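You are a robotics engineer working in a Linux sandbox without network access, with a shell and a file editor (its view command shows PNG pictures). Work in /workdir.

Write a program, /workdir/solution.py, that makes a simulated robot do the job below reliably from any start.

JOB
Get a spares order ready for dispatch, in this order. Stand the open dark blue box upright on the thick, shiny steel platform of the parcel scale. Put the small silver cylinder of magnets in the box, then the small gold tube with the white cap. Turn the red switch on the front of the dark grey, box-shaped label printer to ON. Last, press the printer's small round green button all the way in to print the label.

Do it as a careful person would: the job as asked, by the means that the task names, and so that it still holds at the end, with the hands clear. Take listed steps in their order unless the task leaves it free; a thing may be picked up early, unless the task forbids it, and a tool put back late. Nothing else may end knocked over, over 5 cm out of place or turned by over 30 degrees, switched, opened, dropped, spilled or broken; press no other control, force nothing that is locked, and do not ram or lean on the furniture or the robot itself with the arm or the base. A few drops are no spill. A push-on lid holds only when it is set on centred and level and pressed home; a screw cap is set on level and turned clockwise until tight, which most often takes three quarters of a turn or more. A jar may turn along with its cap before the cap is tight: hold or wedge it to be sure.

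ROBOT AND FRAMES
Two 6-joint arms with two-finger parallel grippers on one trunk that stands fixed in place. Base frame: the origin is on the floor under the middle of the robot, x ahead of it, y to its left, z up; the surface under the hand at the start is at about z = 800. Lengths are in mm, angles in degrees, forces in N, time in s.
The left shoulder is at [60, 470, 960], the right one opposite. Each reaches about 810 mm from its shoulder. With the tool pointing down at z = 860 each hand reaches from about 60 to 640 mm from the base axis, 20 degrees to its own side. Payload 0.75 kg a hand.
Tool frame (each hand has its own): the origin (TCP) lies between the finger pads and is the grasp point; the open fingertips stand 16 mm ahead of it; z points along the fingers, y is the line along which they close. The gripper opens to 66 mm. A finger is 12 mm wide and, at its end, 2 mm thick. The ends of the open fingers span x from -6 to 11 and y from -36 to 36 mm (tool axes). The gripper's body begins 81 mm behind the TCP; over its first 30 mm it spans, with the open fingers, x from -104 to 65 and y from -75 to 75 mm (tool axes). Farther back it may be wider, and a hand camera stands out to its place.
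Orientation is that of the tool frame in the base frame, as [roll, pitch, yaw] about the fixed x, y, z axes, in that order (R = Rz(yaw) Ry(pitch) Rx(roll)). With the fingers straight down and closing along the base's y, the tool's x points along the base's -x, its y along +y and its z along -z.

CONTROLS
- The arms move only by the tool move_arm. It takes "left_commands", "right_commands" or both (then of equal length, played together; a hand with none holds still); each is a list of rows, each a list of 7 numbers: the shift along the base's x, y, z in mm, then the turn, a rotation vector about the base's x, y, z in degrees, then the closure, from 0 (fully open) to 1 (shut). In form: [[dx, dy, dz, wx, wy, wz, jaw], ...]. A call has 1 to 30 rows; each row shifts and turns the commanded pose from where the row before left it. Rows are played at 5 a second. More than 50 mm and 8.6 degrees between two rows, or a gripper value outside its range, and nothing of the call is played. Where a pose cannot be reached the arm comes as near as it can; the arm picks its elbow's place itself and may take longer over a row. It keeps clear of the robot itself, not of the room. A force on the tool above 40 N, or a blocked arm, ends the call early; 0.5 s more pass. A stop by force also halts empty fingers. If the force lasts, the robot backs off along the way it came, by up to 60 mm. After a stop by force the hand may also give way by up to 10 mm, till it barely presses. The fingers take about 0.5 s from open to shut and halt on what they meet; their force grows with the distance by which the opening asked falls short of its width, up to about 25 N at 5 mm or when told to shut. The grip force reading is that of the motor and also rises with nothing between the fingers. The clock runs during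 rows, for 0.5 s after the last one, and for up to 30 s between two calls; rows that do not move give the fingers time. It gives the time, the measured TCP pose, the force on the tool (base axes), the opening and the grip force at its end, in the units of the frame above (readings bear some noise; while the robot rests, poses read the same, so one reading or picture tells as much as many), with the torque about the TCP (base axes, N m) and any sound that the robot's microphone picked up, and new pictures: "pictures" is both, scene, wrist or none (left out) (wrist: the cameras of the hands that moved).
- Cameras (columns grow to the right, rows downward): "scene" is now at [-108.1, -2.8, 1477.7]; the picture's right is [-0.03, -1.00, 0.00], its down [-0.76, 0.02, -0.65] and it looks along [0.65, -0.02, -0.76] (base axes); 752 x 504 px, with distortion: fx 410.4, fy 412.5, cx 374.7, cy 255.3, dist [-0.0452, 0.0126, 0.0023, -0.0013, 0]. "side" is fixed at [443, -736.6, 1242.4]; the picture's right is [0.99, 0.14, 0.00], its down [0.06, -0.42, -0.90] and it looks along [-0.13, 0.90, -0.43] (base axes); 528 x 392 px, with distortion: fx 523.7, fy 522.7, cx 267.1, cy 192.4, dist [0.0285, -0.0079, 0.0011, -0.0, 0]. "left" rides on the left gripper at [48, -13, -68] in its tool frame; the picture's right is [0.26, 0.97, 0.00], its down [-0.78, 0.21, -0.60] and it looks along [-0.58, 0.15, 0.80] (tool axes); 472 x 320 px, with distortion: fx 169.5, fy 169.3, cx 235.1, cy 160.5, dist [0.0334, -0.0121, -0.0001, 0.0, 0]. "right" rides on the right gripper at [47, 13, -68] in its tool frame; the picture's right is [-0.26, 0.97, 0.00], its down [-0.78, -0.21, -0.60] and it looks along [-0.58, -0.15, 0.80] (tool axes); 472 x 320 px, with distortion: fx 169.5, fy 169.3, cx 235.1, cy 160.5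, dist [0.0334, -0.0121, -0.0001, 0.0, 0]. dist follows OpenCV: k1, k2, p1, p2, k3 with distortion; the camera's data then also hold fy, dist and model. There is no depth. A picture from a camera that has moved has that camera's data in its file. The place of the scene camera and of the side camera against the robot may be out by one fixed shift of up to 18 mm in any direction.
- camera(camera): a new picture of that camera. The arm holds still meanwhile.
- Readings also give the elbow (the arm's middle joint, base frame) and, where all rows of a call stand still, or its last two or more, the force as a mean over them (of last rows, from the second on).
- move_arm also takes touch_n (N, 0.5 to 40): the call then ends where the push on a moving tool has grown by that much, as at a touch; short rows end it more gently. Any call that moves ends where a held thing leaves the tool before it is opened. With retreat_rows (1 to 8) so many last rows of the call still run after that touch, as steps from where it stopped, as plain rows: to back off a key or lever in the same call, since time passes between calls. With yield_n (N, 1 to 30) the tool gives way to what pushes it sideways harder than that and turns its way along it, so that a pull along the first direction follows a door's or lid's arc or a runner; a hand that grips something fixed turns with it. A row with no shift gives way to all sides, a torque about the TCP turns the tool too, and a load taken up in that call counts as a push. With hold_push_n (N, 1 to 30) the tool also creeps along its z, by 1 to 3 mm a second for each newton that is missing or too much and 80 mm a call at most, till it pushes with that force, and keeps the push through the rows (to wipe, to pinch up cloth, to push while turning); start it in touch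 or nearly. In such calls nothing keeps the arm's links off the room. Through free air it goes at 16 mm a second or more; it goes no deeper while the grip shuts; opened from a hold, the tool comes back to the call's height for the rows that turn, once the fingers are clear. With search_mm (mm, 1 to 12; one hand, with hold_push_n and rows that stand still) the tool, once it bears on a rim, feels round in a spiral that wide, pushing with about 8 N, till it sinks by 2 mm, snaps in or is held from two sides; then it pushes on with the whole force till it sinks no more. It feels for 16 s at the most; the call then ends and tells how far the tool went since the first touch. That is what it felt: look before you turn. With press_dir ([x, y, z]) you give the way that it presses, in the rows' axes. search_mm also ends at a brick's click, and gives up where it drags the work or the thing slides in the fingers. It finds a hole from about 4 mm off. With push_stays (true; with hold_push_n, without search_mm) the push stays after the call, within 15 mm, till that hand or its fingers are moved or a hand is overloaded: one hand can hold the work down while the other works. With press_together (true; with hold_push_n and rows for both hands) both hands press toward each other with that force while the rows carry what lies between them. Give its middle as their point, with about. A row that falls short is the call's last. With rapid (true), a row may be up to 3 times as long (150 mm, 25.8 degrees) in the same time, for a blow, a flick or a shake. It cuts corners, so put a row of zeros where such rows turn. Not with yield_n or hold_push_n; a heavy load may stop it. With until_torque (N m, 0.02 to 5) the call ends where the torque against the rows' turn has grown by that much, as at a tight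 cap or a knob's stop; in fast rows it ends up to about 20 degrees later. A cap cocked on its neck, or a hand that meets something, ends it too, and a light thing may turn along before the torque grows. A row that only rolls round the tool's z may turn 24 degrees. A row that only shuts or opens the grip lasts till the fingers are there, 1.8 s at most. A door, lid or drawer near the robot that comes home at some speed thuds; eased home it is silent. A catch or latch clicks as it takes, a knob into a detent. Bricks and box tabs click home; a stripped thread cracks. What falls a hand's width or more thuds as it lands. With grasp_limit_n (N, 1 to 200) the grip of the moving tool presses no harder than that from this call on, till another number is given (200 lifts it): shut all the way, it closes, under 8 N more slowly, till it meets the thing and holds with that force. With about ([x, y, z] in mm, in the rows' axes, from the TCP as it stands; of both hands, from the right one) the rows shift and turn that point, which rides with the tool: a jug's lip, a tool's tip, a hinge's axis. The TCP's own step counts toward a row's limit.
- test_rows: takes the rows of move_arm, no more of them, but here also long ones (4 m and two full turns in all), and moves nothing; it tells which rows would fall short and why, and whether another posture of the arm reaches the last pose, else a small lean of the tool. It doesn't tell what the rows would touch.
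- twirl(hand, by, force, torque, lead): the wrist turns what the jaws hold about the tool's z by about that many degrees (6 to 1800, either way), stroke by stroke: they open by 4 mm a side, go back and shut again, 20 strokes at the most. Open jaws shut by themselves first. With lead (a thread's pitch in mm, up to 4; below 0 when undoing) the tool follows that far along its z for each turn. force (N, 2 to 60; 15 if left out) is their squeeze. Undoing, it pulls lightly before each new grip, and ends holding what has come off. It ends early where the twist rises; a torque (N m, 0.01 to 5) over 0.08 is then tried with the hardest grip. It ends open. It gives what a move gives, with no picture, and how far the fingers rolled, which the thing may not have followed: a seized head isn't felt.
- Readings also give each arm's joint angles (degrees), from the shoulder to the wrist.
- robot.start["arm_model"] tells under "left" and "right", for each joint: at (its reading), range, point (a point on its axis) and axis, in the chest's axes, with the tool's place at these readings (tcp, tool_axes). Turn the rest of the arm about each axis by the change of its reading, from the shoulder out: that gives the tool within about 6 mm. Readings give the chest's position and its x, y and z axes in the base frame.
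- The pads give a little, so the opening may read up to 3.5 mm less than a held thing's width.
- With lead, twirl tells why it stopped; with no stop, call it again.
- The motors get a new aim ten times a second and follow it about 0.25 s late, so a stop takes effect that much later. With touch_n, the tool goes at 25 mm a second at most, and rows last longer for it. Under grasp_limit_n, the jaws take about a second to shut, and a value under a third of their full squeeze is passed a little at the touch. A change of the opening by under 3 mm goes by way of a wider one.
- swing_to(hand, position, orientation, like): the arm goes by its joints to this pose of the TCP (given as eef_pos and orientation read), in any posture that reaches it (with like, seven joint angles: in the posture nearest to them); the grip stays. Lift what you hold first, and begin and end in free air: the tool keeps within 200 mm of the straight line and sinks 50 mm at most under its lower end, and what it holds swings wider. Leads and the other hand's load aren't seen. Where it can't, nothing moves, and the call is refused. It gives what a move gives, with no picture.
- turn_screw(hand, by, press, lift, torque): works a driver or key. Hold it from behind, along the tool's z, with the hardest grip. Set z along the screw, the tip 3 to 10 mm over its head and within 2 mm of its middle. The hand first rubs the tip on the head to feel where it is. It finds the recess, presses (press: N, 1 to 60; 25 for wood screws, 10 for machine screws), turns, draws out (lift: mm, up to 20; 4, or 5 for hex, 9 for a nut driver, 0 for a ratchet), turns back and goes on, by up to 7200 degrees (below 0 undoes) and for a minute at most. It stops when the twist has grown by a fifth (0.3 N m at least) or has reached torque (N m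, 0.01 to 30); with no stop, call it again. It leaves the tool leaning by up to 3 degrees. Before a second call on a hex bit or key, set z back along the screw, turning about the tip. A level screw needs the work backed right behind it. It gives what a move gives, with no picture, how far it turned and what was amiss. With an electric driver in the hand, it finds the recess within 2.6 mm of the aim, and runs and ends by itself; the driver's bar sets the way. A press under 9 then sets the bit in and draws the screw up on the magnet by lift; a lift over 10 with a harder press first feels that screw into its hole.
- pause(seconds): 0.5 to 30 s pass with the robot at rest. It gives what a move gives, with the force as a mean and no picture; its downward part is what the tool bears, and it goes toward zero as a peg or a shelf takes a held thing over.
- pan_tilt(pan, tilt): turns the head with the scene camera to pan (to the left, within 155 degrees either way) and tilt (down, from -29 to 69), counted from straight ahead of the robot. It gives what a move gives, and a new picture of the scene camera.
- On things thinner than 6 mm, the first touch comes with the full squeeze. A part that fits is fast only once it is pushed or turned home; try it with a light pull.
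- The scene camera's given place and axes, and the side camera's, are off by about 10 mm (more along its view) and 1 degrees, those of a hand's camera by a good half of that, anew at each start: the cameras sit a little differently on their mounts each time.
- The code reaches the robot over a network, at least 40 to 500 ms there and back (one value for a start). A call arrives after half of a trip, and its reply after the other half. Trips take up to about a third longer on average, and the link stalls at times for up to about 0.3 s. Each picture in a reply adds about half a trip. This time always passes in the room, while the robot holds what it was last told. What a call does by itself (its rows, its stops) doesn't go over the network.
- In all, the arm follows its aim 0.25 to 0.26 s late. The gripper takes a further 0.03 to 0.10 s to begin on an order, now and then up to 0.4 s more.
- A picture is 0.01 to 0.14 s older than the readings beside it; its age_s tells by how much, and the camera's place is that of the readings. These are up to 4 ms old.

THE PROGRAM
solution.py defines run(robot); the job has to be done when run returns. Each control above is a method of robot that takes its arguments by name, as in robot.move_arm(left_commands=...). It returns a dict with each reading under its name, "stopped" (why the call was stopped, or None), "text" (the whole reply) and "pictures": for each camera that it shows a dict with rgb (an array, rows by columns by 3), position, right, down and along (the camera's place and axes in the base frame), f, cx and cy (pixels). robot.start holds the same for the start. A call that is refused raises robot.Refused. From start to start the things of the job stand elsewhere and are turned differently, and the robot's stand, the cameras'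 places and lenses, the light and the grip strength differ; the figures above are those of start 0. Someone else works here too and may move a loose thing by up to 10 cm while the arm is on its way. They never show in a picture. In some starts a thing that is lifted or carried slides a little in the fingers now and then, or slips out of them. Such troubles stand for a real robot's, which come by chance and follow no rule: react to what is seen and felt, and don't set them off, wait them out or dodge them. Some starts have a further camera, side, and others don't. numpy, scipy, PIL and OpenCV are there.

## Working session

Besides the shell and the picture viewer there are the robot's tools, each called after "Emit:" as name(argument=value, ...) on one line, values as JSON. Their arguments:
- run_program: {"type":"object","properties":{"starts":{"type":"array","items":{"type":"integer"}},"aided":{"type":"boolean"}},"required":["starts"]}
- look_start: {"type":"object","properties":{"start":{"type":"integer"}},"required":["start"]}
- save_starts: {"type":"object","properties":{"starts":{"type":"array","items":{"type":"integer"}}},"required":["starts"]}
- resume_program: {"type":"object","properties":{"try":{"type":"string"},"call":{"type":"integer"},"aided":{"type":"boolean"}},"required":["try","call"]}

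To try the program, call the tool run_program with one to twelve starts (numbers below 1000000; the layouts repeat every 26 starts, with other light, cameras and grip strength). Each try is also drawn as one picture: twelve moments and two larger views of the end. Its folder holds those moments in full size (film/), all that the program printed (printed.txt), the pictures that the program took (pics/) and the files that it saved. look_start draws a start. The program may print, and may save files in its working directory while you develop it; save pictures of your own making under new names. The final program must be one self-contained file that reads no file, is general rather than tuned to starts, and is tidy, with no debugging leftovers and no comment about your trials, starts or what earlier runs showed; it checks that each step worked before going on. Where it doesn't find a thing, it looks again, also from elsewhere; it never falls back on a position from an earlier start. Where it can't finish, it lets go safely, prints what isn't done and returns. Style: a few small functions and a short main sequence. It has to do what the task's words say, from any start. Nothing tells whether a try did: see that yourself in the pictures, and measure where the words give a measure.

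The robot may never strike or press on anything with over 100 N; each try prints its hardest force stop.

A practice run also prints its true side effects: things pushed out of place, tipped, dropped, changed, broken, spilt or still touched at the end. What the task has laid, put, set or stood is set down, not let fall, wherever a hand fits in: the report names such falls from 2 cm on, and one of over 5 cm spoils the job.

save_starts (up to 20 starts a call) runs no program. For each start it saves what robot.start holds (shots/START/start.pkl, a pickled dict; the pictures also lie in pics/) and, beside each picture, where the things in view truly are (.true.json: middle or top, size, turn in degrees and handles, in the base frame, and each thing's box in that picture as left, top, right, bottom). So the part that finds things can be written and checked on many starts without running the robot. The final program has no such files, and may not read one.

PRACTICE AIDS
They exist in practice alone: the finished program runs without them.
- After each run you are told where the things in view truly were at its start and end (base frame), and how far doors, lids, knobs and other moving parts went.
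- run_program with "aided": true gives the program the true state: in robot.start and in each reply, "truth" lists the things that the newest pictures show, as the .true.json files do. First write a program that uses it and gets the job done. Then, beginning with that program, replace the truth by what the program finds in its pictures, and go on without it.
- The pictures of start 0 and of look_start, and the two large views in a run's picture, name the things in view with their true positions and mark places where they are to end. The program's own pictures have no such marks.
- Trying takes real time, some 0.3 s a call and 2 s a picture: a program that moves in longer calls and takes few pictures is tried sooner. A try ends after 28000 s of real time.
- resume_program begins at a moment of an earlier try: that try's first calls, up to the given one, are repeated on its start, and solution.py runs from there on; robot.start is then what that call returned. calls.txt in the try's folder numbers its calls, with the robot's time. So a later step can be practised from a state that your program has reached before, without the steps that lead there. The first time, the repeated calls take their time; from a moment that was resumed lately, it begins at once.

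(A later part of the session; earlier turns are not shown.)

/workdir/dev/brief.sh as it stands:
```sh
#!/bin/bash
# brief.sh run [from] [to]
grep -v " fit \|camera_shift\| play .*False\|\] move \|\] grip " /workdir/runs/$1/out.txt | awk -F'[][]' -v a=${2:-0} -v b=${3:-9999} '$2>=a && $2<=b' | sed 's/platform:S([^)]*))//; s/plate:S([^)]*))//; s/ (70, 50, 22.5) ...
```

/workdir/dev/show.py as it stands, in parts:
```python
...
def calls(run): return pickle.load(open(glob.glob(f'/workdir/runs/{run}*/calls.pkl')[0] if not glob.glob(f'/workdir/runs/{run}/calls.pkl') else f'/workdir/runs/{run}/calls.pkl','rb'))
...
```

```bash
cd /workdir/dev; python - <<'E'
from show import *
for run in '038_start330','037_start313':
    L=calls(run)
    for n,f,k,r in L[82:]:
        print(n,f,np.round(k.get('right_commands',[[0]])[0],1),len(k.get('right_commands',[])),np.array(r['right_eef_pos']),np.array(r['right_force']),r['right_joint angles'],r.get('heard',''),r['stopped'])
    print(L[84][3]['text'][:700])
    for n,f,k,r in L[1:]:
        if '40 N' in r['text'] or 'limit' in r['text']: print(n,r['text'][:300])
E
./brief.sh 038_start330 | grep pointer; ./brief.sh 037_start313 | grep pointer; sed -n '183,197p' ../runs/036_start313/calls.txt | tr '\n' ';'; ls ../runs/036_start313/pics | grep png | tail -14 | tr '\n' ' '; sed -n '283,297p' ../runs/036_start330/calls.txt | tr '\n' ';'; ls ../runs/036_start330/pics | grep png | tail -9 | tr '\n' ' '
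```

```text
82 move_arm [13.6  2.5 -3.8  0.1 -0.   0.3  1. ] 1 [ 540.2 -310.5  875.3] [-11.7  -4.9   4.3] [27.8, 22.1, 0.0, 121.3, 52.7, -31.3, -33.2]  None
83 move_arm [ 3. -0.  0.  0.  0.  0.  1.] 6 [ 559.  -308.4  875.4] [-13.6  -5.7   4.6] [26.6, 24.2, 0.0, 117.2, 53.7, -29.5, -35.3]  None
84 move_arm [ 3. -0.  0.  0.  0.  0.  1.] 6 [ 570.4 -308.6  874.8] [-1.   0.5  3.1] [25.8, 25.5, 0.0, 114.7, 54.5, -28.2, -36.6] click stopped in row 6 (right hand): the force on the tool changed by as much as was asked; the commanded pose now lies on the row's line, as far along as the tool got
85 move_arm [-10.1   0.1   5.8   0.   -0.    0.    1. ] 6 [ 512.4 -308.6  903.5] [12.7  5.3 -7.1] [30.3, 14.5, 0.0, 125.8, 61.2, -30.4, -40.6]  None
86 move_arm [0. 0. 0. 0. 0. 0. 0.] 2 [ 510.8 -310.1  903.4] [ 8.4  4.2 -9.1] [30.4, 14.3, 0.0, 125.9, 62.7, -30.6, -42.2]  None
87 move_arm [-14.2  13.   14.9   0.1  -0.1   0.    0. ] 5 [ 440.2 -245.7  976.4] [ 1.5 -1.2 -9. ] [47.6, 1.7, 0.0, 125.4, 95.0, -40.6, -67.8]  None
88 swing_to [0] 0 [ 279.4 -421.8 1050.9] [ 0.6  0.7 -9.8] [12.2, -24.2, 0.0, 115.7, 0.2, 90.5, 11.9]  None
t: 409.4
left_eef_pos: [279.7, 422.9, 1062.5]
left_orientation: [179.3, -0.8, 179.8]
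left_force: [0.7, -0.1, -0.3]
left_ft_torque: [-0.01, -0.02, -0.01]
left_width: 65.5
left_grip_force: 0.1
left_joint angles: [12.5, -24.8, 0.0, 113.9, -0.5, 91.9, 12.3]
left_elbow: [-10.0, 485.9, 1257.1]
right_eef_pos: [570.4, -308.6, 874.8]
right_orientation: [179.1, 60.0, 178.4]
right_force: [-1.0, 0.5, 3.1]
right_ft_torque: [0.14, 0.42, 0.14]
right_width: 0.0
right_grip_force: 18.9
right_joint angles: [25.8, 25.5, 0.0, 114.7, 54.5, -28.2, -36.6]
right_elbow: [225.0, -391.1, 1205.0]
right joints allow a turn about the tool's z of: [210.0, -140.0]
chest position: [-0.5, -0.1, 959.9]
chest axes: [[1.0, 0.0, 
1 t: 307.6
left_eef_pos: [282.5, 421.7, 1060.5]
left_orientation: [179.2, -1.2, 179.5]
left_force: [12.8, -4.3, 4.5]
left_mean force: [12.49, -4.28, 5.05]
left_ft_torque: [0.01, -0.27, -0.01]
left_width: 65.5
left_grip_force: 0.0
left_joint angles: [12.7, -24.0, 0.0, 113.6, -0.6, 91.7, 12.2]
left_elbo
2 t: 308.7
left_eef_pos: [282.3, 421.8, 1060.4]
left_orientation: [179.2, -1.2, 179.6]
left_force: [10.7, -4.4, 3.9]
left_mean force: [11.7, -3.67, 4.57]
left_ft_torque: [-0.02, -0.28, -0.01]
left_width: 65.5
left_grip_force: 0.0
left_joint angles: [12.7, -24.0, 0.0, 113.6, -0.5, 91.8, 12.2]
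left_elbo
3 t: 310.2
left_eef_pos: [282.0, 421.9, 1060.3]
left_orientation: [179.2, -1.2, 179.6]
left_force: [10.6, -3.7, 4.2]
left_ft_torque: [-0.06, -0.26, -0.01]
left_width: 65.5
left_grip_force: 0.1
left_joint angles: [12.7, -24.0, 0.0, 113.7, -0.5, 91.8, 12.2]
left_elbow: [-6.0, 484.8, 1258.0]
right_eef_po
4 t: 311.7
left_eef_pos: [281.8, 422.0, 1060.0]
left_orientation: [179.2, -1.3, 179.6]
left_force: [11.1, -2.9, 2.8]
left_mean force: [9.84, -3.33, 2.92]
left_ft_torque: [-0.03, -0.25, -0.03]
left_width: 65.5
left_grip_force: 0.1
left_joint angles: [12.7, -24.1, 0.0, 113.7, -0.5, 91.8, 12.2]
left_elbo
5 t: 315.4
left_eef_pos: [281.4, 422.2, 1059.9]
left_orientation: [179.2, -1.3, 179.6]
left_force: [7.5, -2.8, 1.5]
left_ft_torque: [0.03, -0.22, -0.04]
left_width: 65.5
left_grip_force: 0.1
left_joint angles: [12.7, -24.1, 0.0, 113.8, -0.5, 91.8, 12.2]
left_elbow: [-7.2, 485.1, 1258.2]
right_eef_pos:
6 t: 316.8
left_eef_pos: [281.4, 422.4, 1060.1]
left_orientation: [179.2, -1.3, 179.6]
left_force: [8.4, -2.5, 2.1]
left_ft_torque: [0.01, -0.16, -0.03]
left_width: 65.5
left_grip_force: 0.1
left_joint angles: [12.6, -24.2, 0.0, 113.8, -0.5, 91.8, 12.2]
left_elbow: [-7.2, 485.1, 1258.2]
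right_eef_pos:
7 t: 317.6
left_eef_pos: [281.3, 422.4, 1060.1]
left_orientation: [179.2, -1.3, 179.6]
left_force: [7.2, -2.1, 2.0]
left_ft_torque: [0.02, -0.16, -0.07]
left_width: 65.5
left_grip_force: 0.0
left_joint angles: [12.6, -24.2, 0.0, 113.8, -0.5, 91.8, 12.2]
left_elbow: [-7.2, 485.1, 1258.2]
right_eef_pos:
8 t: 318.5
left_eef_pos: [281.3, 422.4, 1060.1]
left_orientation: [179.2, -1.3, 179.6]
left_force: [6.5, -1.8, 1.6]
left_mean force: [7.71, -2.35, 1.07]
left_ft_torque: [0.02, -0.13, -0.04]
left_width: 65.5
left_grip_force: 0.0
left_joint angles: [12.6, -24.2, 0.0, 113.9, -0.5, 91.8, 12.2]
left_elbow:
9 t: 319.8
left_eef_pos: [281.2, 422.5, 1060.1]
left_orientation: [179.2, -1.3, 179.6]
left_force: [6.8, -1.4, 0.9]
left_mean force: [7.12, -2.13, 1.08]
left_ft_torque: [-0.01, -0.14, -0.02]
left_width: 65.5
left_grip_force: 0.1
left_joint angles: [12.6, -24.2, 0.0, 113.9, -0.5, 91.8, 12.2]
left_elbow
10 t: 322.1
left_eef_pos: [281.0, 422.5, 1060.2]
left_orientation: [179.2, -1.3, 179.7]
left_force: [6.1, -2.1, -0.2]
left_ft_torque: [0.02, -0.11, -0.05]
left_width: 65.5
left_grip_force: 0.0
left_joint angles: [12.6, -24.2, 0.0, 113.9, -0.5, 91.9, 12.2]
left_elbow: [-7.2, 485.1, 1258.2]
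right_eef_pos
11 t: 323.0
left_eef_pos: [280.9, 422.6, 1060.2]
left_orientation: [179.2, -1.3, 179.7]
left_force: [7.1, -2.1, 0.4]
left_ft_torque: [0.0, -0.16, -0.04]
left_width: 65.5
left_grip_force: 0.0
left_joint angles: [12.6, -24.3, 0.0, 113.9, -0.5, 91.9, 12.2]
left_elbow: [-7.2, 485.1, 1258.2]
right_eef_pos: 
12 t: 323.9
left_eef_pos: [280.9, 422.6, 1060.2]
left_orientation: [179.2, -1.3, 179.7]
left_force: [6.7, -2.4, -0.7]
left_mean force: [6.15, -2.07, 0.47]
left_ft_torque: [0.02, -0.11, -0.04]
left_width: 65.5
left_grip_force: 0.1
left_joint angles: [12.6, -24.3, 0.0, 113.9, -0.5, 91.9, 12.2]
left_elbow
13 t: 325.4
left_eef_pos: [280.6, 422.6, 1060.2]
left_orientation: [179.2, -1.3, 179.7]
left_force: [6.5, -2.4, 0.0]
left_mean force: [5.87, -1.44, 0.33]
left_ft_torque: [0.02, -0.11, -0.02]
left_width: 65.5
left_grip_force: 0.1
left_joint angles: [12.6, -24.3, 0.0, 113.9, -0.5, 91.9, 12.2]
left_elbow:
14 t: 326.5
left_eef_pos: [280.6, 422.6, 1060.2]
left_orientation: [179.2, -1.3, 179.7]
left_force: [5.9, -2.1, 0.3]
left_ft_torque: [0.0, -0.08, 0.0]
left_width: 65.5
left_grip_force: 0.0
left_joint angles: [12.6, -24.3, 0.0, 113.9, -0.5, 91.9, 12.2]
left_elbow: [-8.0, 485.1, 1258.0]
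right_eef_pos: [5
15 t: 327.4
left_eef_pos: [280.5, 422.7, 1060.2]
left_orientation: [179.2, -1.3, 179.7]
left_force: [5.2, -1.7, -0.5]
left_ft_torque: [0.02, -0.1, -0.01]
left_width: 65.5
left_grip_force: 0.1
left_joint angles: [12.6, -24.3, 0.0, 113.9, -0.5, 91.9, 12.2]
left_elbow: [-8.0, 485.1, 1258.0]
right_eef_pos:
16 t: 328.3
left_eef_pos: [280.5, 422.7, 1060.3]
left_orientation: [179.2, -1.3, 179.7]
left_force: [6.1, -2.2, 1.0]
left_mean force: [5.66, -1.22, 0.04]
left_ft_torque: [-0.01, -0.06, -0.01]
left_width: 65.5
left_grip_force: 0.0
left_joint angles: [12.6, -24.3, 0.0, 113.9, -0.5, 91.9, 12.2]
left_elbow
17 t: 330.3
left_eef_pos: [280.4, 422.7, 1060.4]
left_orientation: [179.2, -1.3, 179.7]
left_force: [4.9, -1.2, 0.7]
left_ft_torque: [0.01, -0.09, -0.03]
left_width: 65.5
left_grip_force: 0.0
left_joint angles: [12.6, -24.4, 0.0, 113.9, -0.5, 91.9, 12.2]
left_elbow: [-8.0, 485.1, 1258.0]
right_eef_pos:
18 t: 331.2
left_eef_pos: [280.4, 422.7, 1060.4]
left_orientation: [179.2, -1.2, 179.7]
left_force: [4.7, -1.2, 0.1]
left_ft_torque: [0.03, -0.07, -0.01]
left_width: 65.5
left_grip_force: 0.0
left_joint angles: [12.6, -24.4, 0.0, 113.9, -0.5, 91.9, 12.2]
left_elbow: [-8.0, 485.1, 1258.0]
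right_eef_pos:
19 t: 332.5
left_eef_pos: [280.3, 422.7, 1060.4]
left_orientation: [179.2, -1.2, 179.7]
left_force: [5.5, -0.5, 0.2]
left_mean force: [4.76, -1.13, 0.07]
left_ft_torque: [0.02, -0.05, 0.0]
left_width: 65.5
left_grip_force: 0.1
left_joint angles: [12.6, -24.4, 0.0, 113.9, -0.5, 91.9, 12.2]
left_elbow: [
20 t: 333.6
left_eef_pos: [280.3, 422.7, 1060.5]
left_orientation: [179.2, -1.2, 179.7]
left_force: [4.3, -0.9, 0.0]
left_ft_torque: [-0.01, -0.02, -0.01]
left_width: 65.5
left_grip_force: 0.0
left_joint angles: [12.6, -24.4, 0.0, 113.9, -0.5, 91.9, 12.2]
left_elbow: [-8.0, 485.1, 1258.0]
right_eef_pos
21 t: 334.7
left_eef_pos: [280.2, 422.8, 1060.5]
left_orientation: [179.2, -1.2, 179.7]
left_force: [4.2, -0.4, 0.4]
left_ft_torque: [0.0, -0.05, -0.02]
left_width: 65.5
left_grip_force: 0.1
left_joint angles: [12.6, -24.4, 0.0, 113.9, -0.5, 91.9, 12.2]
left_elbow: [-8.0, 485.1, 1258.0]
right_eef_pos: 
22 t: 336.0
left_eef_pos: [280.2, 422.8, 1060.6]
left_orientation: [179.2, -1.2, 179.7]
left_force: [5.3, -1.2, -0.1]
left_ft_torque: [-0.03, -0.05, -0.03]
left_width: 65.5
left_grip_force: 0.1
left_joint angles: [12.6, -24.4, 0.0, 113.9, -0.5, 91.9, 12.2]
left_elbow: [-8.0, 485.1, 1258.0]
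right_eef_po
23 t: 337.1
left_eef_pos: [280.2, 422.8, 1060.6]
left_orientation: [179.2, -1.2, 179.7]
left_force: [3.8, -1.9, 0.2]
left_ft_torque: [0.0, -0.05, -0.01]
left_width: 65.5
left_grip_force: 0.1
left_joint angles: [12.6, -24.4, 0.0, 113.9, -0.5, 91.9, 12.2]
left_elbow: [-8.0, 485.1, 1258.0]
right_eef_pos: 
24 t: 338.2
left_eef_pos: [280.1, 422.8, 1060.7]
left_orientation: [179.2, -1.2, 179.7]
left_force: [5.0, -0.6, 0.4]
left_ft_torque: [0.03, -0.04, 0.02]
left_width: 65.5
left_grip_force: 0.1
left_joint angles: [12.6, -24.5, 0.0, 113.9, -0.5, 91.9, 12.2]
left_elbow: [-8.0, 485.1, 1258.0]
right_eef_pos: 
25 t: 339.2
left_eef_pos: [280.1, 422.8, 1060.7]
left_orientation: [179.2, -1.2, 179.7]
left_force: [3.9, -1.7, -1.0]
left_ft_torque: [0.01, -0.05, -0.02]
left_width: 65.5
left_grip_force: 0.0
left_joint angles: [12.6, -24.5, 0.0, 113.9, -0.5, 91.9, 12.2]
left_elbow: [-8.0, 485.1, 1258.0]
right_eef_pos
26 t: 340.4
left_eef_pos: [280.3, 422.6, 1060.8]
left_orientation: [179.2, -1.2, 179.7]
left_force: [3.8, -1.0, -0.6]
left_ft_torque: [0.01, -0.07, 0.0]
left_width: 65.5
left_grip_force: 0.1
left_joint angles: [12.6, -24.5, 0.0, 113.9, -0.5, 91.9, 12.2]
left_elbow: [-8.0, 485.1, 1258.0]
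right_eef_pos: 
27 t: 341.5
left_eef_pos: [280.3, 422.6, 1060.8]
left_orientation: [179.2, -1.2, 179.7]
left_force: [3.8, -0.7, -1.0]
left_ft_torque: [0.02, -0.07, -0.04]
left_width: 65.5
left_grip_force: 0.1
left_joint angles: [12.6, -24.5, 0.0, 113.9, -0.5, 91.9, 12.2]
left_elbow: [-9.0, 485.1, 1258.0]
right_eef_pos
28 t: 342.6
left_eef_pos: [280.3, 422.6, 1060.9]
left_orientation: [179.2, -1.1, 179.7]
left_force: [2.9, -1.2, -1.6]
left_ft_torque: [0.01, -0.03, -0.03]
left_width: 65.5
left_grip_force: 0.0
left_joint angles: [12.6, -24.5, 0.0, 113.9, -0.5, 91.9, 12.2]
left_elbow: [-9.0, 485.1, 1258.0]
right_eef_pos
29 t: 343.7
left_eef_pos: [280.3, 422.6, 1061.0]
left_orientation: [179.2, -1.1, 179.7]
left_force: [3.5, -1.0, 0.0]
left_ft_torque: [0.01, -0.01, -0.03]
left_width: 65.5
left_grip_force: 0.1
left_joint angles: [12.6, -24.5, 0.0, 113.9, -0.5, 91.9, 12.2]
left_elbow: [-9.0, 485.1, 1258.0]
right_eef_pos:
30 t: 344.8
left_eef_pos: [280.3, 422.6, 1061.0]
left_orientation: [179.2, -1.1, 179.7]
left_force: [2.7, -1.0, -0.7]
left_ft_torque: [0.03, -0.08, -0.03]
left_width: 65.5
left_grip_force: 0.1
left_joint angles: [12.6, -24.5, 0.0, 113.9, -0.5, 91.9, 12.2]
left_elbow: [-9.0, 485.1, 1258.0]
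right_eef_pos
31 t: 345.9
left_eef_pos: [280.2, 422.6, 1061.1]
left_orientation: [179.2, -1.1, 179.7]
left_force: [3.1, -1.2, -0.6]
left_ft_torque: [0.02, -0.05, -0.02]
left_width: 65.5
left_grip_force: 0.0
left_joint angles: [12.6, -24.5, 0.0, 113.9, -0.5, 91.9, 12.2]
left_elbow: [-9.0, 485.1, 1258.0]
right_eef_pos
32 t: 347.0
left_eef_pos: [280.2, 422.6, 1061.1]
left_orientation: [179.2, -1.1, 179.7]
left_force: [2.6, -0.8, -0.1]
left_ft_torque: [0.0, -0.06, -0.04]
left_width: 65.5
left_grip_force: 0.0
left_joint angles: [12.6, -24.5, 0.0, 113.9, -0.5, 91.9, 12.2]
left_elbow: [-9.0, 485.1, 1258.0]
right_eef_pos:
33 t: 348.1
left_eef_pos: [280.2, 422.6, 1061.2]
left_orientation: [179.2, -1.1, 179.7]
left_force: [2.6, -0.9, -0.4]
left_ft_torque: [-0.01, -0.03, -0.03]
left_width: 65.5
left_grip_force: 0.0
left_joint angles: [12.6, -24.6, 0.0, 113.9, -0.5, 91.9, 12.2]
left_elbow: [-9.0, 485.1, 1258.0]
right_eef_po
34 t: 349.1
left_eef_pos: [280.2, 422.6, 1061.2]
left_orientation: [179.2, -1.1, 179.7]
left_force: [2.8, -1.3, -0.6]
left_ft_torque: [0.0, -0.02, -0.06]
left_width: 65.5
left_grip_force: 0.1
left_joint angles: [12.6, -24.6, 0.0, 113.9, -0.5, 91.9, 12.2]
left_elbow: [-9.0, 485.1, 1258.0]
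right_eef_pos:
35 t: 350.4
left_eef_pos: [280.2, 422.7, 1061.3]
left_orientation: [179.2, -1.1, 179.7]
left_force: [4.2, -0.3, 0.0]
left_mean force: [2.97, -0.79, 0.05]
left_ft_torque: [0.0, -0.04, -0.02]
left_width: 65.5
left_grip_force: 0.1
left_joint angles: [12.6, -24.6, 0.0, 113.9, -0.5, 91.9, 12.2]
left_elbow: 
36 t: 351.7
left_eef_pos: [280.2, 422.7, 1061.3]
left_orientation: [179.3, -1.1, 179.7]
left_force: [2.7, -0.7, 0.1]
left_mean force: [2.9, -0.81, -0.32]
left_ft_torque: [0.0, -0.03, -0.01]
left_width: 65.5
left_grip_force: 0.1
left_joint angles: [12.6, -24.6, 0.0, 113.9, -0.5, 91.9, 12.2]
left_elbow: 
37 t: 353.0
left_eef_pos: [280.2, 423.1, 1061.6]
left_orientation: [179.3, -1.0, 179.7]
left_force: [1.6, -0.9, 0.3]
left_mean force: [2.62, -0.45, -0.41]
left_ft_torque: [0.02, 0.0, -0.02]
left_width: 65.5
left_grip_force: 0.0
left_joint angles: [12.6, -24.6, 0.0, 113.9, -0.5, 91.9, 12.2]
left_elbow: 
38 t: 354.9
left_eef_pos: [280.1, 423.1, 1061.6]
left_orientation: [179.3, -1.0, 179.7]
left_force: [3.1, -1.2, -1.2]
left_ft_torque: [0.0, 0.01, -0.01]
left_width: 65.5
left_grip_force: 0.1
left_joint angles: [12.6, -24.6, 0.0, 113.9, -0.5, 91.9, 12.2]
left_elbow: [-9.0, 485.1, 1258.0]
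right_eef_pos: 
39 t: 355.8
left_eef_pos: [280.1, 423.1, 1061.7]
left_orientation: [179.3, -1.0, 179.7]
left_force: [2.4, -1.4, -0.3]
left_ft_torque: [0.0, -0.02, -0.03]
left_width: 65.5
left_grip_force: 0.1
left_joint angles: [12.6, -24.6, 0.0, 113.9, -0.5, 91.9, 12.2]
left_elbow: [-9.0, 485.1, 1258.0]
right_eef_pos:
40 t: 357.1
left_eef_pos: [280.1, 423.1, 1061.7]
left_orientation: [179.3, -1.0, 179.7]
left_force: [2.9, -1.2, 0.2]
left_mean force: [2.29, -0.65, 0.0]
left_ft_torque: [-0.04, -0.02, -0.01]
left_width: 65.5
left_grip_force: 0.1
left_joint angles: [12.6, -24.6, 0.0, 113.9, -0.5, 91.9, 12.2]
left_elbow:
41 t: 358.0
left_eef_pos: [280.1, 423.1, 1061.7]
left_orientation: [179.3, -1.0, 179.7]
left_force: [3.1, -0.5, 0.1]
left_ft_torque: [0.05, -0.01, -0.02]
left_width: 65.5
left_grip_force: 0.1
left_joint angles: [12.6, -24.6, 0.0, 113.9, -0.5, 91.9, 12.2]
left_elbow: [-9.0, 485.1, 1258.0]
right_eef_pos:
42 t: 358.9
left_eef_pos: [280.1, 423.1, 1061.8]
left_orientation: [179.3, -1.0, 179.7]
left_force: [1.8, 0.4, -0.3]
left_ft_torque: [0.02, -0.01, -0.06]
left_width: 65.5
left_grip_force: 0.0
left_joint angles: [12.6, -24.6, 0.0, 113.9, -0.5, 91.9, 12.2]
left_elbow: [-9.0, 485.1, 1258.0]
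right_eef_pos:
43 t: 359.8
left_eef_pos: [280.1, 423.1, 1061.8]
left_orientation: [179.3, -1.0, 179.7]
left_force: [2.0, -1.0, 0.1]
left_ft_torque: [0.03, -0.03, -0.02]
left_width: 65.5
left_grip_force: 0.1
left_joint angles: [12.6, -24.6, 0.0, 113.9, -0.5, 91.9, 12.2]
left_elbow: [-9.0, 485.1, 1258.0]
right_eef_pos:
44 t: 360.8
left_eef_pos: [280.1, 423.1, 1061.8]
left_orientation: [179.3, -1.0, 179.7]
left_force: [2.0, -0.2, 0.1]
left_mean force: [2.28, -0.52, -0.55]
< truncated lines 463-536 >
...10.2, 485.1, 1256.9]
right_eef_pos:
52 t: 369.3
left_eef_pos: [280.0, 423.1, 1062.0]
left_orientation: [179.3, -0.9, 179.8]
left_force: [2.4, -0.1, -0.9]
left_ft_torque: [0.03, 0.01, -0.04]
left_width: 65.5
left_grip_force: 0.0
left_joint angles: [12.6, -24.7, 0.0, 113.9, -0.5, 91.9, 12.2]
left_elbow: [-10.2, 485.1, 1256.9]
right_eef_pos
53 t: 370.2
left_eef_pos: [280.0, 423.1, 1062.0]
left_orientation: [179.3, -0.9, 179.8]
left_force: [1.4, -0.6, -0.2]
left_mean force: [1.78, -0.5, 0.26]
left_ft_torque: [0.02, 0.02, -0.02]
left_width: 65.5
left_grip_force: 0.2
left_joint angles: [12.6, -24.7, 0.0, 113.9, -0.5, 91.9, 12.2]
left_elbow: 
54 t: 372.2
left_eef_pos: [279.9, 423.1, 1062.1]
left_orientation: [179.3, -0.9, 179.8]
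left_force: [2.5, -0.4, 0.0]
left_ft_torque: [0.02, -0.02, -0.05]
left_width: 65.5
left_grip_force: 0.2
left_joint angles: [12.6, -24.7, 0.0, 113.9, -0.5, 91.9, 12.2]
left_elbow: [-10.0, 485.9, 1257.1]
right_eef_pos
55 t: 373.5
left_eef_pos: [279.9, 423.1, 1062.1]
left_orientation: [179.3, -0.9, 179.8]
left_force: [1.6, -0.5, -0.4]
left_mean force: [1.64, -0.42, -0.04]
left_ft_torque: [-0.03, -0.05, -0.01]
left_width: 65.5
left_grip_force: 0.0
left_joint angles: [12.6, -24.7, 0.0, 113.9, -0.5, 91.9, 12.2]
left_elb
56 t: 374.6
left_eef_pos: [279.9, 423.1, 1062.1]
left_orientation: [179.3, -0.9, 179.8]
left_force: [2.1, -0.2, 0.2]
left_ft_torque: [-0.02, -0.01, -0.02]
left_width: 65.5
left_grip_force: 0.0
left_joint angles: [12.6, -24.7, 0.0, 113.9, -0.5, 91.9, 12.2]
left_elbow: [-10.0, 485.9, 1257.1]
right_eef_po
57 t: 375.7
left_eef_pos: [279.9, 423.1, 1062.1]
left_orientation: [179.3, -0.9, 179.8]
left_force: [1.7, -0.7, 0.3]
left_ft_torque: [0.0, 0.0, -0.03]
left_width: 65.5
left_grip_force: 0.1
left_joint angles: [12.6, -24.7, 0.0, 113.9, -0.5, 91.9, 12.2]
left_elbow: [-10.0, 485.9, 1257.1]
right_eef_pos: [
58 t: 376.8
left_eef_pos: [279.9, 422.8, 1062.1]
left_orientation: [179.3, -0.9, 179.8]
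left_force: [2.9, -0.1, -0.1]
left_ft_torque: [0.01, 0.0, 0.01]
left_width: 65.5
left_grip_force: 0.1
left_joint angles: [12.6, -24.7, 0.0, 113.9, -0.5, 91.9, 12.3]
left_elbow: [-10.0, 485.9, 1257.1]
right_eef_pos: 
59 t: 377.8
left_eef_pos: [279.9, 422.8, 1062.1]
left_orientation: [179.3, -0.9, 179.8]
left_force: [1.5, -0.2, -0.2]
left_ft_torque: [0.02, -0.03, -0.03]
left_width: 65.5
left_grip_force: 0.1
left_joint angles: [12.5, -24.7, 0.0, 113.9, -0.5, 91.9, 12.3]
left_elbow: [-10.0, 485.9, 1257.1]
right_eef_po
60 t: 379.2
left_eef_pos: [279.9, 422.8, 1062.1]
left_orientation: [179.3, -0.9, 179.8]
left_force: [1.6, 0.7, 0.0]
left_mean force: [1.73, 0.01, -0.07]
left_ft_torque: [0.0, -0.01, 0.0]
left_width: 65.5
left_grip_force: 0.1
left_joint angles: [12.5, -24.7, 0.0, 113.9, -0.5, 91.9, 12.3]
left_elbow: [-1
61 t: 380.4
left_eef_pos: [279.9, 422.8, 1062.1]
left_orientation: [179.3, -0.9, 179.8]
left_force: [1.4, -0.6, -0.7]
left_mean force: [1.94, -0.08, -0.07]
left_ft_torque: [0.0, -0.01, -0.01]
left_width: 65.5
left_grip_force: 0.1
left_joint angles: [12.5, -24.8, 0.0, 113.9, -0.5, 91.9, 12.3]
left_elbow
62 t: 381.7
left_eef_pos: [279.9, 422.8, 1062.2]
left_orientation: [179.3, -0.9, 179.8]
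left_force: [0.6, -0.9, 0.1]
left_mean force: [1.77, -0.28, -0.12]
left_ft_torque: [-0.03, -0.02, -0.02]
left_width: 65.5
left_grip_force: 0.0
left_joint angles: [12.5, -24.8, 0.0, 113.9, -0.5, 91.9, 12.3]
left_elbo
63 t: 383.6
left_eef_pos: [279.9, 422.8, 1062.2]
left_orientation: [179.3, -0.9, 179.8]
left_force: [1.5, -0.1, -0.1]
left_ft_torque: [0.0, -0.03, 0.0]
left_width: 65.5
left_grip_force: 0.0
left_joint angles: [12.5, -24.8, 0.0, 113.9, -0.5, 91.9, 12.3]
left_elbow: [-10.0, 485.9, 1257.1]
right_eef_pos: 
64 t: 384.7
left_eef_pos: [279.8, 422.8, 1062.2]
left_orientation: [179.3, -0.9, 179.8]
left_force: [0.5, 0.0, 0.0]
left_ft_torque: [-0.02, -0.02, -0.02]
left_width: 65.5
left_grip_force: 0.1
left_joint angles: [12.5, -24.8, 0.0, 113.9, -0.5, 91.9, 12.3]
left_elbow: [-10.0, 485.9, 1257.1]
right_eef_pos
65 t: 386.0
left_eef_pos: [279.8, 422.8, 1062.2]
left_orientation: [179.3, -0.9, 179.8]
left_force: [1.0, 0.0, 0.2]
left_mean force: [1.51, -0.11, 0.02]
left_ft_torque: [0.03, 0.0, 0.0]
left_width: 65.5
left_grip_force: 0.0
left_joint angles: [12.5, -24.8, 0.0, 113.9, -0.5, 91.9, 12.3]
left_elbow: [-10
66 t: 387.0
left_eef_pos: [279.8, 422.8, 1062.2]
left_orientation: [179.3, -0.9, 179.8]
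left_force: [0.8, -0.7, -0.1]
left_ft_torque: [0.06, -0.01, 0.01]
left_width: 65.5
left_grip_force: 0.0
left_joint angles: [12.5, -24.8, 0.0, 113.9, -0.5, 91.9, 12.3]
left_elbow: [-10.0, 485.9, 1257.1]
right_eef_pos
67 t: 387.9
left_eef_pos: [279.8, 422.8, 1062.3]
left_orientation: [179.3, -0.9, 179.8]
left_force: [0.8, 0.8, -0.9]
left_ft_torque: [0.0, 0.02, -0.04]
left_width: 65.5
left_grip_force: 0.1
left_joint angles: [12.5, -24.8, 0.0, 113.9, -0.5, 91.9, 12.3]
left_elbow: [-10.0, 485.9, 1257.1]
right_eef_pos: 
68 t: 388.8
left_eef_pos: [279.8, 422.8, 1062.3]
left_orientation: [179.3, -0.9, 179.8]
left_force: [0.6, 0.0, 0.5]
left_mean force: [1.34, -0.19, 0.04]
left_ft_torque: [-0.02, 0.01, -0.01]
left_width: 65.5
left_grip_force: 0.1
left_joint angles: [12.5, -24.8, 0.0, 113.9, -0.5, 91.9, 12.3]
left_elbow: 
69 t: 391.3
left_eef_pos: [279.8, 422.8, 1062.3]
left_orientation: [179.3, -0.9, 179.8]
left_force: [1.3, -0.3, 1.1]
left_ft_torque: [0.01, -0.01, 0.0]
left_width: 65.5
left_grip_force: 0.2
left_joint angles: [12.5, -24.8, 0.0, 113.9, -0.5, 91.9, 12.3]
left_elbow: [-10.0, 485.9, 1257.1]
right_eef_pos: 
70 t: 392.2
left_eef_pos: [279.8, 422.8, 1062.3]
left_orientation: [179.3, -0.9, 179.8]
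left_force: [0.5, 0.5, -0.1]
left_ft_torque: [0.04, -0.02, 0.0]
left_width: 65.5
left_grip_force: 0.1
left_joint angles: [12.5, -24.8, 0.0, 113.9, -0.5, 91.9, 12.3]
left_elbow: [-10.0, 485.9, 1257.1]
right_eef_pos: 
71 t: 393.1
left_eef_pos: [279.8, 422.8, 1062.3]
left_orientation: [179.3, -0.8, 179.8]
left_force: [1.4, -0.4, -0.5]
left_mean force: [1.01, -0.03, -0.02]
left_ft_torque: [-0.01, -0.01, 0.0]
left_width: 65.5
left_grip_force: 0.0
left_joint angles: [12.5, -24.8, 0.0, 113.9, -0.5, 91.9, 12.3]
left_elbow
72 t: 394.4
left_eef_pos: [279.8, 422.8, 1062.3]
left_orientation: [179.3, -0.8, 179.8]
left_force: [1.4, -0.3, 0.0]
left_mean force: [1.1, -0.07, -0.11]
left_ft_torque: [0.02, 0.01, 0.0]
left_width: 65.5
left_grip_force: 0.1
left_joint angles: [12.5, -24.8, 0.0, 113.9, -0.5, 91.9, 12.3]
left_elbow: [-
73 t: 396.1
left_eef_pos: [279.8, 422.8, 1062.4]
left_orientation: [179.3, -0.8, 179.8]
left_force: [0.3, -0.1, 0.0]
left_ft_torque: [0.0, -0.01, 0.0]
left_width: 65.5
left_grip_force: 0.2
left_joint angles: [12.5, -24.8, 0.0, 113.9, -0.5, 91.9, 12.3]
left_elbow: [-10.0, 485.9, 1257.1]
right_eef_pos: [
74 t: 397.0
left_eef_pos: [279.8, 422.8, 1062.4]
left_orientation: [179.3, -0.8, 179.8]
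left_force: [1.2, 0.5, -0.4]
left_ft_torque: [-0.01, -0.01, 0.01]
left_width: 65.5
left_grip_force: 0.0
left_joint angles: [12.5, -24.8, 0.0, 113.9, -0.5, 91.9, 12.3]
left_elbow: [-10.0, 485.9, 1257.1]
right_eef_pos
75 t: 397.9
left_eef_pos: [279.8, 422.8, 1062.4]
left_orientation: [179.3, -0.8, 179.8]
left_force: [0.9, -0.9, 0.3]
left_ft_torque: [0.0, 0.02, 0.01]
left_width: 65.5
left_grip_force: 0.1
left_joint angles: [12.5, -24.8, 0.0, 113.9, -0.5, 91.9, 12.3]
left_elbow: [-10.0, 485.9, 1257.1]
right_eef_pos: [
76 t: 398.8
left_eef_pos: [279.8, 422.8, 1062.4]
left_orientation: [179.3, -0.8, 179.8]
left_force: [0.7, -0.6, -0.4]
left_mean force: [1.03, -0.52, -0.17]
left_ft_torque: [-0.04, -0.02, 0.0]
left_width: 65.5
left_grip_force: 0.0
left_joint angles: [12.5, -24.8, 0.0, 113.9, -0.5, 91.9, 12.3]
left_elbow
77 t: 400.2
left_eef_pos: [279.8, 422.8, 1062.4]
left_orientation: [179.3, -0.8, 179.8]
left_force: [1.4, 0.0, 0.1]
left_mean force: [1.22, -0.19, 0.1]
left_ft_torque: [0.0, -0.01, -0.04]
left_width: 65.5
left_grip_force: 0.0
left_joint angles: [12.5, -24.8, 0.0, 113.9, -0.5, 91.9, 12.3]
left_elbow: [-
78 t: 401.3
left_eef_pos: [279.7, 422.8, 1062.4]
left_orientation: [179.3, -0.8, 179.8]
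left_force: [0.7, 0.0, -0.3]
left_ft_torque: [-0.02, -0.01, -0.03]
left_width: 65.5
left_grip_force: 0.1
left_joint angles: [12.5, -24.8, 0.0, 113.9, -0.5, 91.9, 12.3]
left_elbow: [-10.0, 485.9, 1257.1]
right_eef_po
79 t: 402.2
left_eef_pos: [279.7, 422.8, 1062.4]
left_orientation: [179.3, -0.8, 179.8]
left_force: [0.8, -0.4, 0.8]
left_ft_torque: [0.0, 0.03, -0.03]
left_width: 65.5
left_grip_force: 0.0
left_joint angles: [12.5, -24.8, 0.0, 113.9, -0.5, 91.9, 12.3]
left_elbow: [-10.0, 485.9, 1257.1]
right_eef_pos: 
80 t: 403.1
left_eef_pos: [279.7, 422.8, 1062.4]
left_orientation: [179.3, -0.8, 179.8]
left_force: [1.6, -0.4, -0.3]
left_mean force: [1.19, -0.36, 0.15]
left_ft_torque: [-0.01, -0.01, -0.01]
left_width: 65.5
left_grip_force: 0.0
left_joint angles: [12.5, -24.8, 0.0, 113.9, -0.5, 91.9, 12.3]
left_elbo
81 t: 404.6
left_eef_pos: [279.7, 422.9, 1062.5]
left_orientation: [179.3, -0.8, 179.8]
left_force: [0.4, -0.3, -0.1]
left_mean force: [1.16, 0.02, 0.05]
left_ft_torque: [0.01, 0.02, 0.01]
left_width: 65.5
left_grip_force: 0.0
left_joint angles: [12.5, -24.8, 0.0, 113.9, -0.5, 91.9, 12.3]
left_elbow: [
82 t: 405.5
left_eef_pos: [279.7, 422.9, 1062.5]
left_orientation: [179.3, -0.8, 179.8]
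left_force: [1.9, 0.2, -0.2]
left_ft_torque: [0.0, 0.01, 0.01]
left_width: 65.5
left_grip_force: 0.1
left_joint angles: [12.5, -24.8, 0.0, 113.9, -0.5, 91.9, 12.3]
left_elbow: [-10.0, 485.9, 1257.1]
right_eef_pos: [
83 t: 407.4
left_eef_pos: [279.7, 422.9, 1062.5]
left_orientation: [179.3, -0.8, 179.8]
left_force: [1.4, -0.2, 0.8]
left_ft_torque: [0.01, 0.01, -0.02]
left_width: 65.5
left_grip_force: 0.0
left_joint angles: [12.5, -24.8, 0.0, 113.9, -0.5, 91.9, 12.3]
left_elbow: [-10.0, 485.9, 1257.1]
right_eef_pos:
84 t: 409.4
left_eef_pos: [279.7, 422.9, 1062.5]
left_orientation: [179.3, -0.8, 179.8]
left_force: [0.7, -0.1, -0.3]
left_ft_torque: [-0.01, -0.02, -0.01]
left_width: 65.5
left_grip_force: 0.1
left_joint angles: [12.5, -24.8, 0.0, 113.9, -0.5, 91.9, 12.3]
left_elbow: [-10.0, 485.9, 1257.1]
right_eef_p
85 t: 411.2
left_eef_pos: [279.7, 422.9, 1062.5]
left_orientation: [179.3, -0.8, 179.8]
left_force: [1.0, -0.2, -0.4]
left_ft_torque: [0.02, -0.02, 0.01]
left_width: 65.5
left_grip_force: 0.2
left_joint angles: [12.5, -24.8, 0.0, 113.9, -0.5, 91.9, 12.3]
left_elbow: [-10.0, 485.9, 1257.1]
right_eef_pos
86 t: 412.7
left_eef_pos: [279.7, 422.9, 1062.5]
left_orientation: [179.3, -0.8, 179.8]
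left_force: [0.8, -0.2, 0.3]
left_mean force: [0.67, -0.17, 0.06]
left_ft_torque: [-0.03, -0.03, -0.02]
left_width: 65.5
left_grip_force: 0.0
left_joint angles: [12.5, -24.9, 0.0, 113.9, -0.5, 91.9, 12.3]
left_elbow
87 t: 414.6
left_eef_pos: [279.7, 422.9, 1062.5]
left_orientation: [179.3, -0.8, 179.8]
left_force: [0.8, -0.2, -0.2]
left_ft_torque: [0.01, -0.01, -0.02]
left_width: 65.5
left_grip_force: 0.1
left_joint angles: [12.5, -24.9, 0.0, 113.9, -0.5, 91.9, 12.3]
left_elbow: [-10.0, 485.9, 1257.1]
right_eef_po
88 t: 418.1
left_eef_pos: [279.7, 422.8, 1062.6]
left_orientation: [179.3, -0.8, 179.8]
left_force: [1.8, -0.3, 0.3]
left_ft_torque: [-0.02, 0.02, -0.01]
left_width: 65.5
left_grip_force: 0.0
left_joint angles: [12.5, -24.9, 0.0, 113.9, -0.5, 91.9, 12.3]
left_elbow: [-10.0, 485.9, 1257.1]
right_eef_pos
82 move_arm [3. 0. 0. 0. 0. 0. 1.] 6 [ 566.7 -213.4  876. ] [-13.9  -9.5   3.8] [37.3, 31.1, 0.0, 103.5, 75.6, -32.3, -52.5]  None
83 move_arm [3. 0. 0. 0. 0. 0. 1.] 6 [ 571.4 -212.8  875.4] [-4.3 -2.7 -0.4] [37.0, 31.7, 0.0, 102.1, 77.8, -31.8, -54.8] click stopped in row 5 (right hand): the force on the tool changed by as much as was asked; the commanded pose now lies on the row's line, as far along as the tool got
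84 move_arm [-10.1  -0.1   5.9  -0.   -0.    0.    1. ] 6 [ 514.7 -213.3  903.3] [13.   9.4 -8.5] [42.1, 22.0, 0.0, 112.5, 81.7, -35.4, -55.2]  None
85 move_arm [0. 0. 0. 0. 0. 0. 0.] 2 [ 512.9 -215.2  902.2] [ 6.6  4.9 -8.5] [42.2, 21.9, 0.0, 112.7, 82.8, -35.8, -56.4]  None
86 move_arm [-11.4  11.7  15.2   0.1  -0.2   0.1   0. ] 6 [ 445.8 -143.8  990.6] [ 1.5 -0.7 -8.9] [56.8, 13.3, 0.0, 106.2, 105.3, -48.3, -76.4]  None
87 swing_to [0] 0 [ 283.1 -421.  1055.5] [12.4  3.6  4.9] [12.1, -24.2, 0.0, 114.7, 0.3, 90.3, 11.9]  None
t: 263.0
left_eef_pos: [280.3, 422.2, 1062.1]
left_orientation: [178.9, -0.2, -179.8]
left_force: [0.5, 0.0, 0.1]
left_ft_torque: [-0.03, 0.03, -0.01]
left_width: 65.9
left_grip_force: 0.0
left_joint angles: [13.2, -25.0, 0.0, 114.1, -1.0, 91.4, 13.3]
left_elbow: [-10.8, 486.9, 1257.0]
right_eef_pos: [514.7, -213.3, 903.3]
right_orientation: [-180.0, 59.3, -179.8]
right_force: [13.0, 9.4, -8.5]
right_ft_torque: [0.14, 0.13, 0.35]
right_width: 0.0
right_grip_force: 25.9
right_joint angles: [42.1, 22.0, 0.0, 112.5, 81.7, -35.4, -55.2]
right_elbow: [184.1, -357.2, 1216.0]
right joints allow a turn about the tool's z of: [230.0, -120.0]
chest position: [-0.1, -0.1, 960.1]
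chest axes: [[1.0, 0.0,
[8] pointer_angle S([ 589.3 -196.6 878. ] 1 (0, 39, 39)) -> -43.79 
[12] pointer_angle S([ 596.1 -196.5 880.9] -1 (0, 39, 39)) -> -45.70 
[16] pointer_angle S([ 598.8 -193.5 880.8] 0 (0, 39, 39)) -> -46.96 
[44] pointer_angle S([ 595.2 -197.1 881.4] -2 (0, 39, 39)) -> 40.75 
[49] pointer_angle S([ 594. -197.4 882.2] -1 (0, 39, 39)) -> 42.23 
[53] pointer_angle S([ 596.6 -195.5 881.2] -1 (0, 39, 39)) -> 40.41 
[68] pointer_angle S([ 594.5 -197.5 881.3] -1 (0, 39, 39)) -> 47.32 
[71] pointer_angle S([ 590.7 -197.7 877.9] 1 (0, 39, 39)) -> 46.58 
[7] pointer_angle S([592.1 -92.5 892.1] 3 (0, 39, 39)) -> -47.44 
[10] pointer_angle S([592.5 -87.5 887.9] 4 (0, 39, 39)) -> -43.53 
[13] pointer_angle S([593.9 -89.5 886.4] 4 (0, 39, 39)) -> -46.87 
[41] pointer_angle S([592.5 -91.2 886.6] 3 (0, 39, 39)) -> 40.52 
[45] pointer_angle S([591.9 -90.6 887.5] 3 (0, 39, 39)) -> 39.08 
[49] pointer_angle S([593.9 -93. 885.4] 2 (0, 39, 39)) -> 39.32 
[65] pointer_angle S([591.7 -91. 886.7] 4 (0, 39, 39)) -> 45.03 
[68] pointer_angle S([594. -93.4 893.5] 3 (0, 39, 39)) -> 48.27 
183 224.2 s move_arm;184 225.3 s move_arm;185 226.2 s move_arm;186 227.0 s move_arm;187 228.4 s move_arm;188 229.2 s move_arm;189 231.0 s move_arm;190 232.1 s move_arm;191 233.9 s move_arm;192 235.5 s move_arm;193 237.4 s move_arm;194 240.9 s swing_to;195 242.2 s pan_tilt;196 243.7 s move_arm;197 247.3 s swing_to;159_scene.png 160_right.png 163_right.png 167_right.png 170_right.png 201_right.png 204_right.png 211_right.png 215_right.png 225_scene.png 226_right.png 229_right.png 233_right.png 238_right.png 283 365.3 s move_arm;284 366.2 s move_arm;285 367.1 s move_arm;286 368.7 s move_arm;287 369.8 s move_arm;288 370.6 s move_arm;289 371.6 s move_arm;290 373.0 s move_arm;291 373.9 s move_arm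;292 375.8 s move_arm;293 377.8 s move_arm;294 379.7 s move_arm;295 381.3 s move_arm;296 383.0 s move_arm;297 386.4 s swing_to;273_scene.png 274_right.png 278_right.png 282_right.png 287_right.png 315_right.png 319_right.png 323_right.png 327_right.png 
```

```bash
cd /workdir/dev; for f in ../runs/036_start330/pics/*scene.json; do python -c "
import json,sys;d=json.load(open('$f'));print('$f'[-14:-11],round(d['along'][1],2),end='; ')"; done; echo; sed -n '30,47p' ../runs/036_start330/calls.txt | cut -d' ' -f1,2 | tr '\n' ';'; cat > ../solution.py <<'E'
def run(robot):
    s=robot.start
    print(s['stopped'],*[s.get(k) for k in ('right_eef_pos','right_orientation','right_force','right_width','heard','right_joint angles')])
E
```

```text
000 0.04; 008 0.0; 057 0.0; 104 0.0; 105 0.0; 158 -0.14; 216 -0.14; 273 -0.14; 
30 39.5;31 40.4;32 41.3;33 42.4;34 43.3;35 44.2;36 45.1;37 46.0;38 46.9;39 47.8;40 48.7;41 50.0;42 51.9;43 53.2;44 54.5;45 55.8;46 58.6;47 59.8;
```

Emit:
resume_program(try="036_start313", call=190)

```text
start 313: the program ran to its end; ended at 232 s after 0 calls; force stops 1, the hardest at 40 N; side effects: printer print is still touched; picture: runs/039_start313/film.png
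truly, at the start (base frame, mm): box base middle [530.0, 31.0, 822.0], turned 27.0 degrees; parcel scale platform top [550.0, 300.0, 859.0], turned -90.0 degrees; magnet stack middle [372.0, 13.0, 820.0], turned 20.0 degrees; eyelet refill tube middle [348.0, 127.0, 825.0], turned 120.0 degrees; label printer power switch middle [587.0, -118.0, 875.0], turned to 0.0 degrees (shut 0.0, open 90.0); label printer print button middle [590.0, -240.0, 860.0], slid to -0.0 (shut 0.0, open 5.0); parcel scale pan middle [550.0, 300.0, 854.0], slid to 1.2 (shut -2.0, open 10.0); parcel scale middle [578.0, 300.0, 1000.0], turned -90.0 degrees; parcel scale tare button middle [705.0, 200.0, 1159.0], slid to -0.0 (shut 0.0, open 5.0); label printer lid middle [705.0, -170.0, 918.0], turned to -0.0 degrees (shut 0.0, open 100.0)
truly, at the end (base frame, mm): box base middle [517.0, 299.0, 883.0], turned 94.0 degrees; parcel scale platform top [550.0, 300.0, 859.0], turned -90.0 degrees; magnet stack middle [519.0, 268.0, 883.0], turned -24.0 degrees; eyelet refill tube middle [518.0, 331.0, 888.0], turned 29.0 degrees; label printer power switch middle [587.0, -118.0, 875.0], turned to 86.6 degrees (shut 0.0, open 90.0); label printer print button middle [594.0, -240.0, 860.0], slid to 4.5 (shut 0.0, open 5.0); label printer lid middle [705.0, -170.0, 918.0], turned to -0.0 degrees (shut 0.0, open 100.0); label roll middle [870.0, -390.0, 832.0], turned -86.0 degrees; parcel scale pan middle [550.0, 300.0, 854.0], slid to 1.4 (shut -2.0, open 10.0); parcel scale middle [578.0, 300.0, 1000.0], turned -90.0 degrees; dispatch bench labels drawer middle [441.0, 450.0, 681.0], slid to 0.0 (shut 0.0, open 328.0); sample carton middle [430.0, 770.0, 875.0], turned -88.0 degrees;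 code scanner power switch middle [756.0, -580.0, 1050.0], turned to 0.0 degrees (shut 0.0, open 90.0); parcel scale power switch middle [702.0, 390.0, 1149.0], turned to 0.0 degrees (shut 0.0, open 90.0)
truly, parts that move: label printer power switch turns from 0 (shut) to 90 (open) degrees: 0 at the start, 0 to 90 on the way, 86.6 at the end; label printer print button slides from 0 (shut) to 5 (open) mm: -0 at the start, -0 to 5 on the way, 4.5 at the end; parcel scale pan slides from -2 (shut) to 10 (open) mm: 1.2 at the start, 1.2 to 1.4 on the way, 1.4 at the end; parcel scale tare button slides from 0 (shut) to 5 (open) mm: -0 at the start, -0 to -0 on the way, -0 at the end; label printer lid turns from 0 (shut) to 100 (open) degrees: -0 at the start, -0 to -0 on the way, -0 at the end; dispatch bench labels drawer slides from 0 (shut) to 328 (open) mm: 0 at the start, 0 to 0 on the way, 0 at the end; parcel scale power switch turns from 0 (shut) to 90 (open) degrees: 0 at the start, 0 to 0 on the way, 0 at the end; code scanner power switch turns from 0 (shut) to 90 (open) degrees: 0 at the start, 0 to 0 on the way, 0 at the end
stopped in row 3 (right hand): the force on the tool passed its limit at 40 N (the readings are from after the stop); the commanded pose is now the measured one [570.9, -217.6, 873.1] [-179.8, 59.6, -179.7] [-3.0, -0.1, 1.3] 0.2 None [36.7, 31.6, 0.0, 102.9, 76.6, -32.0, -53.9]
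```

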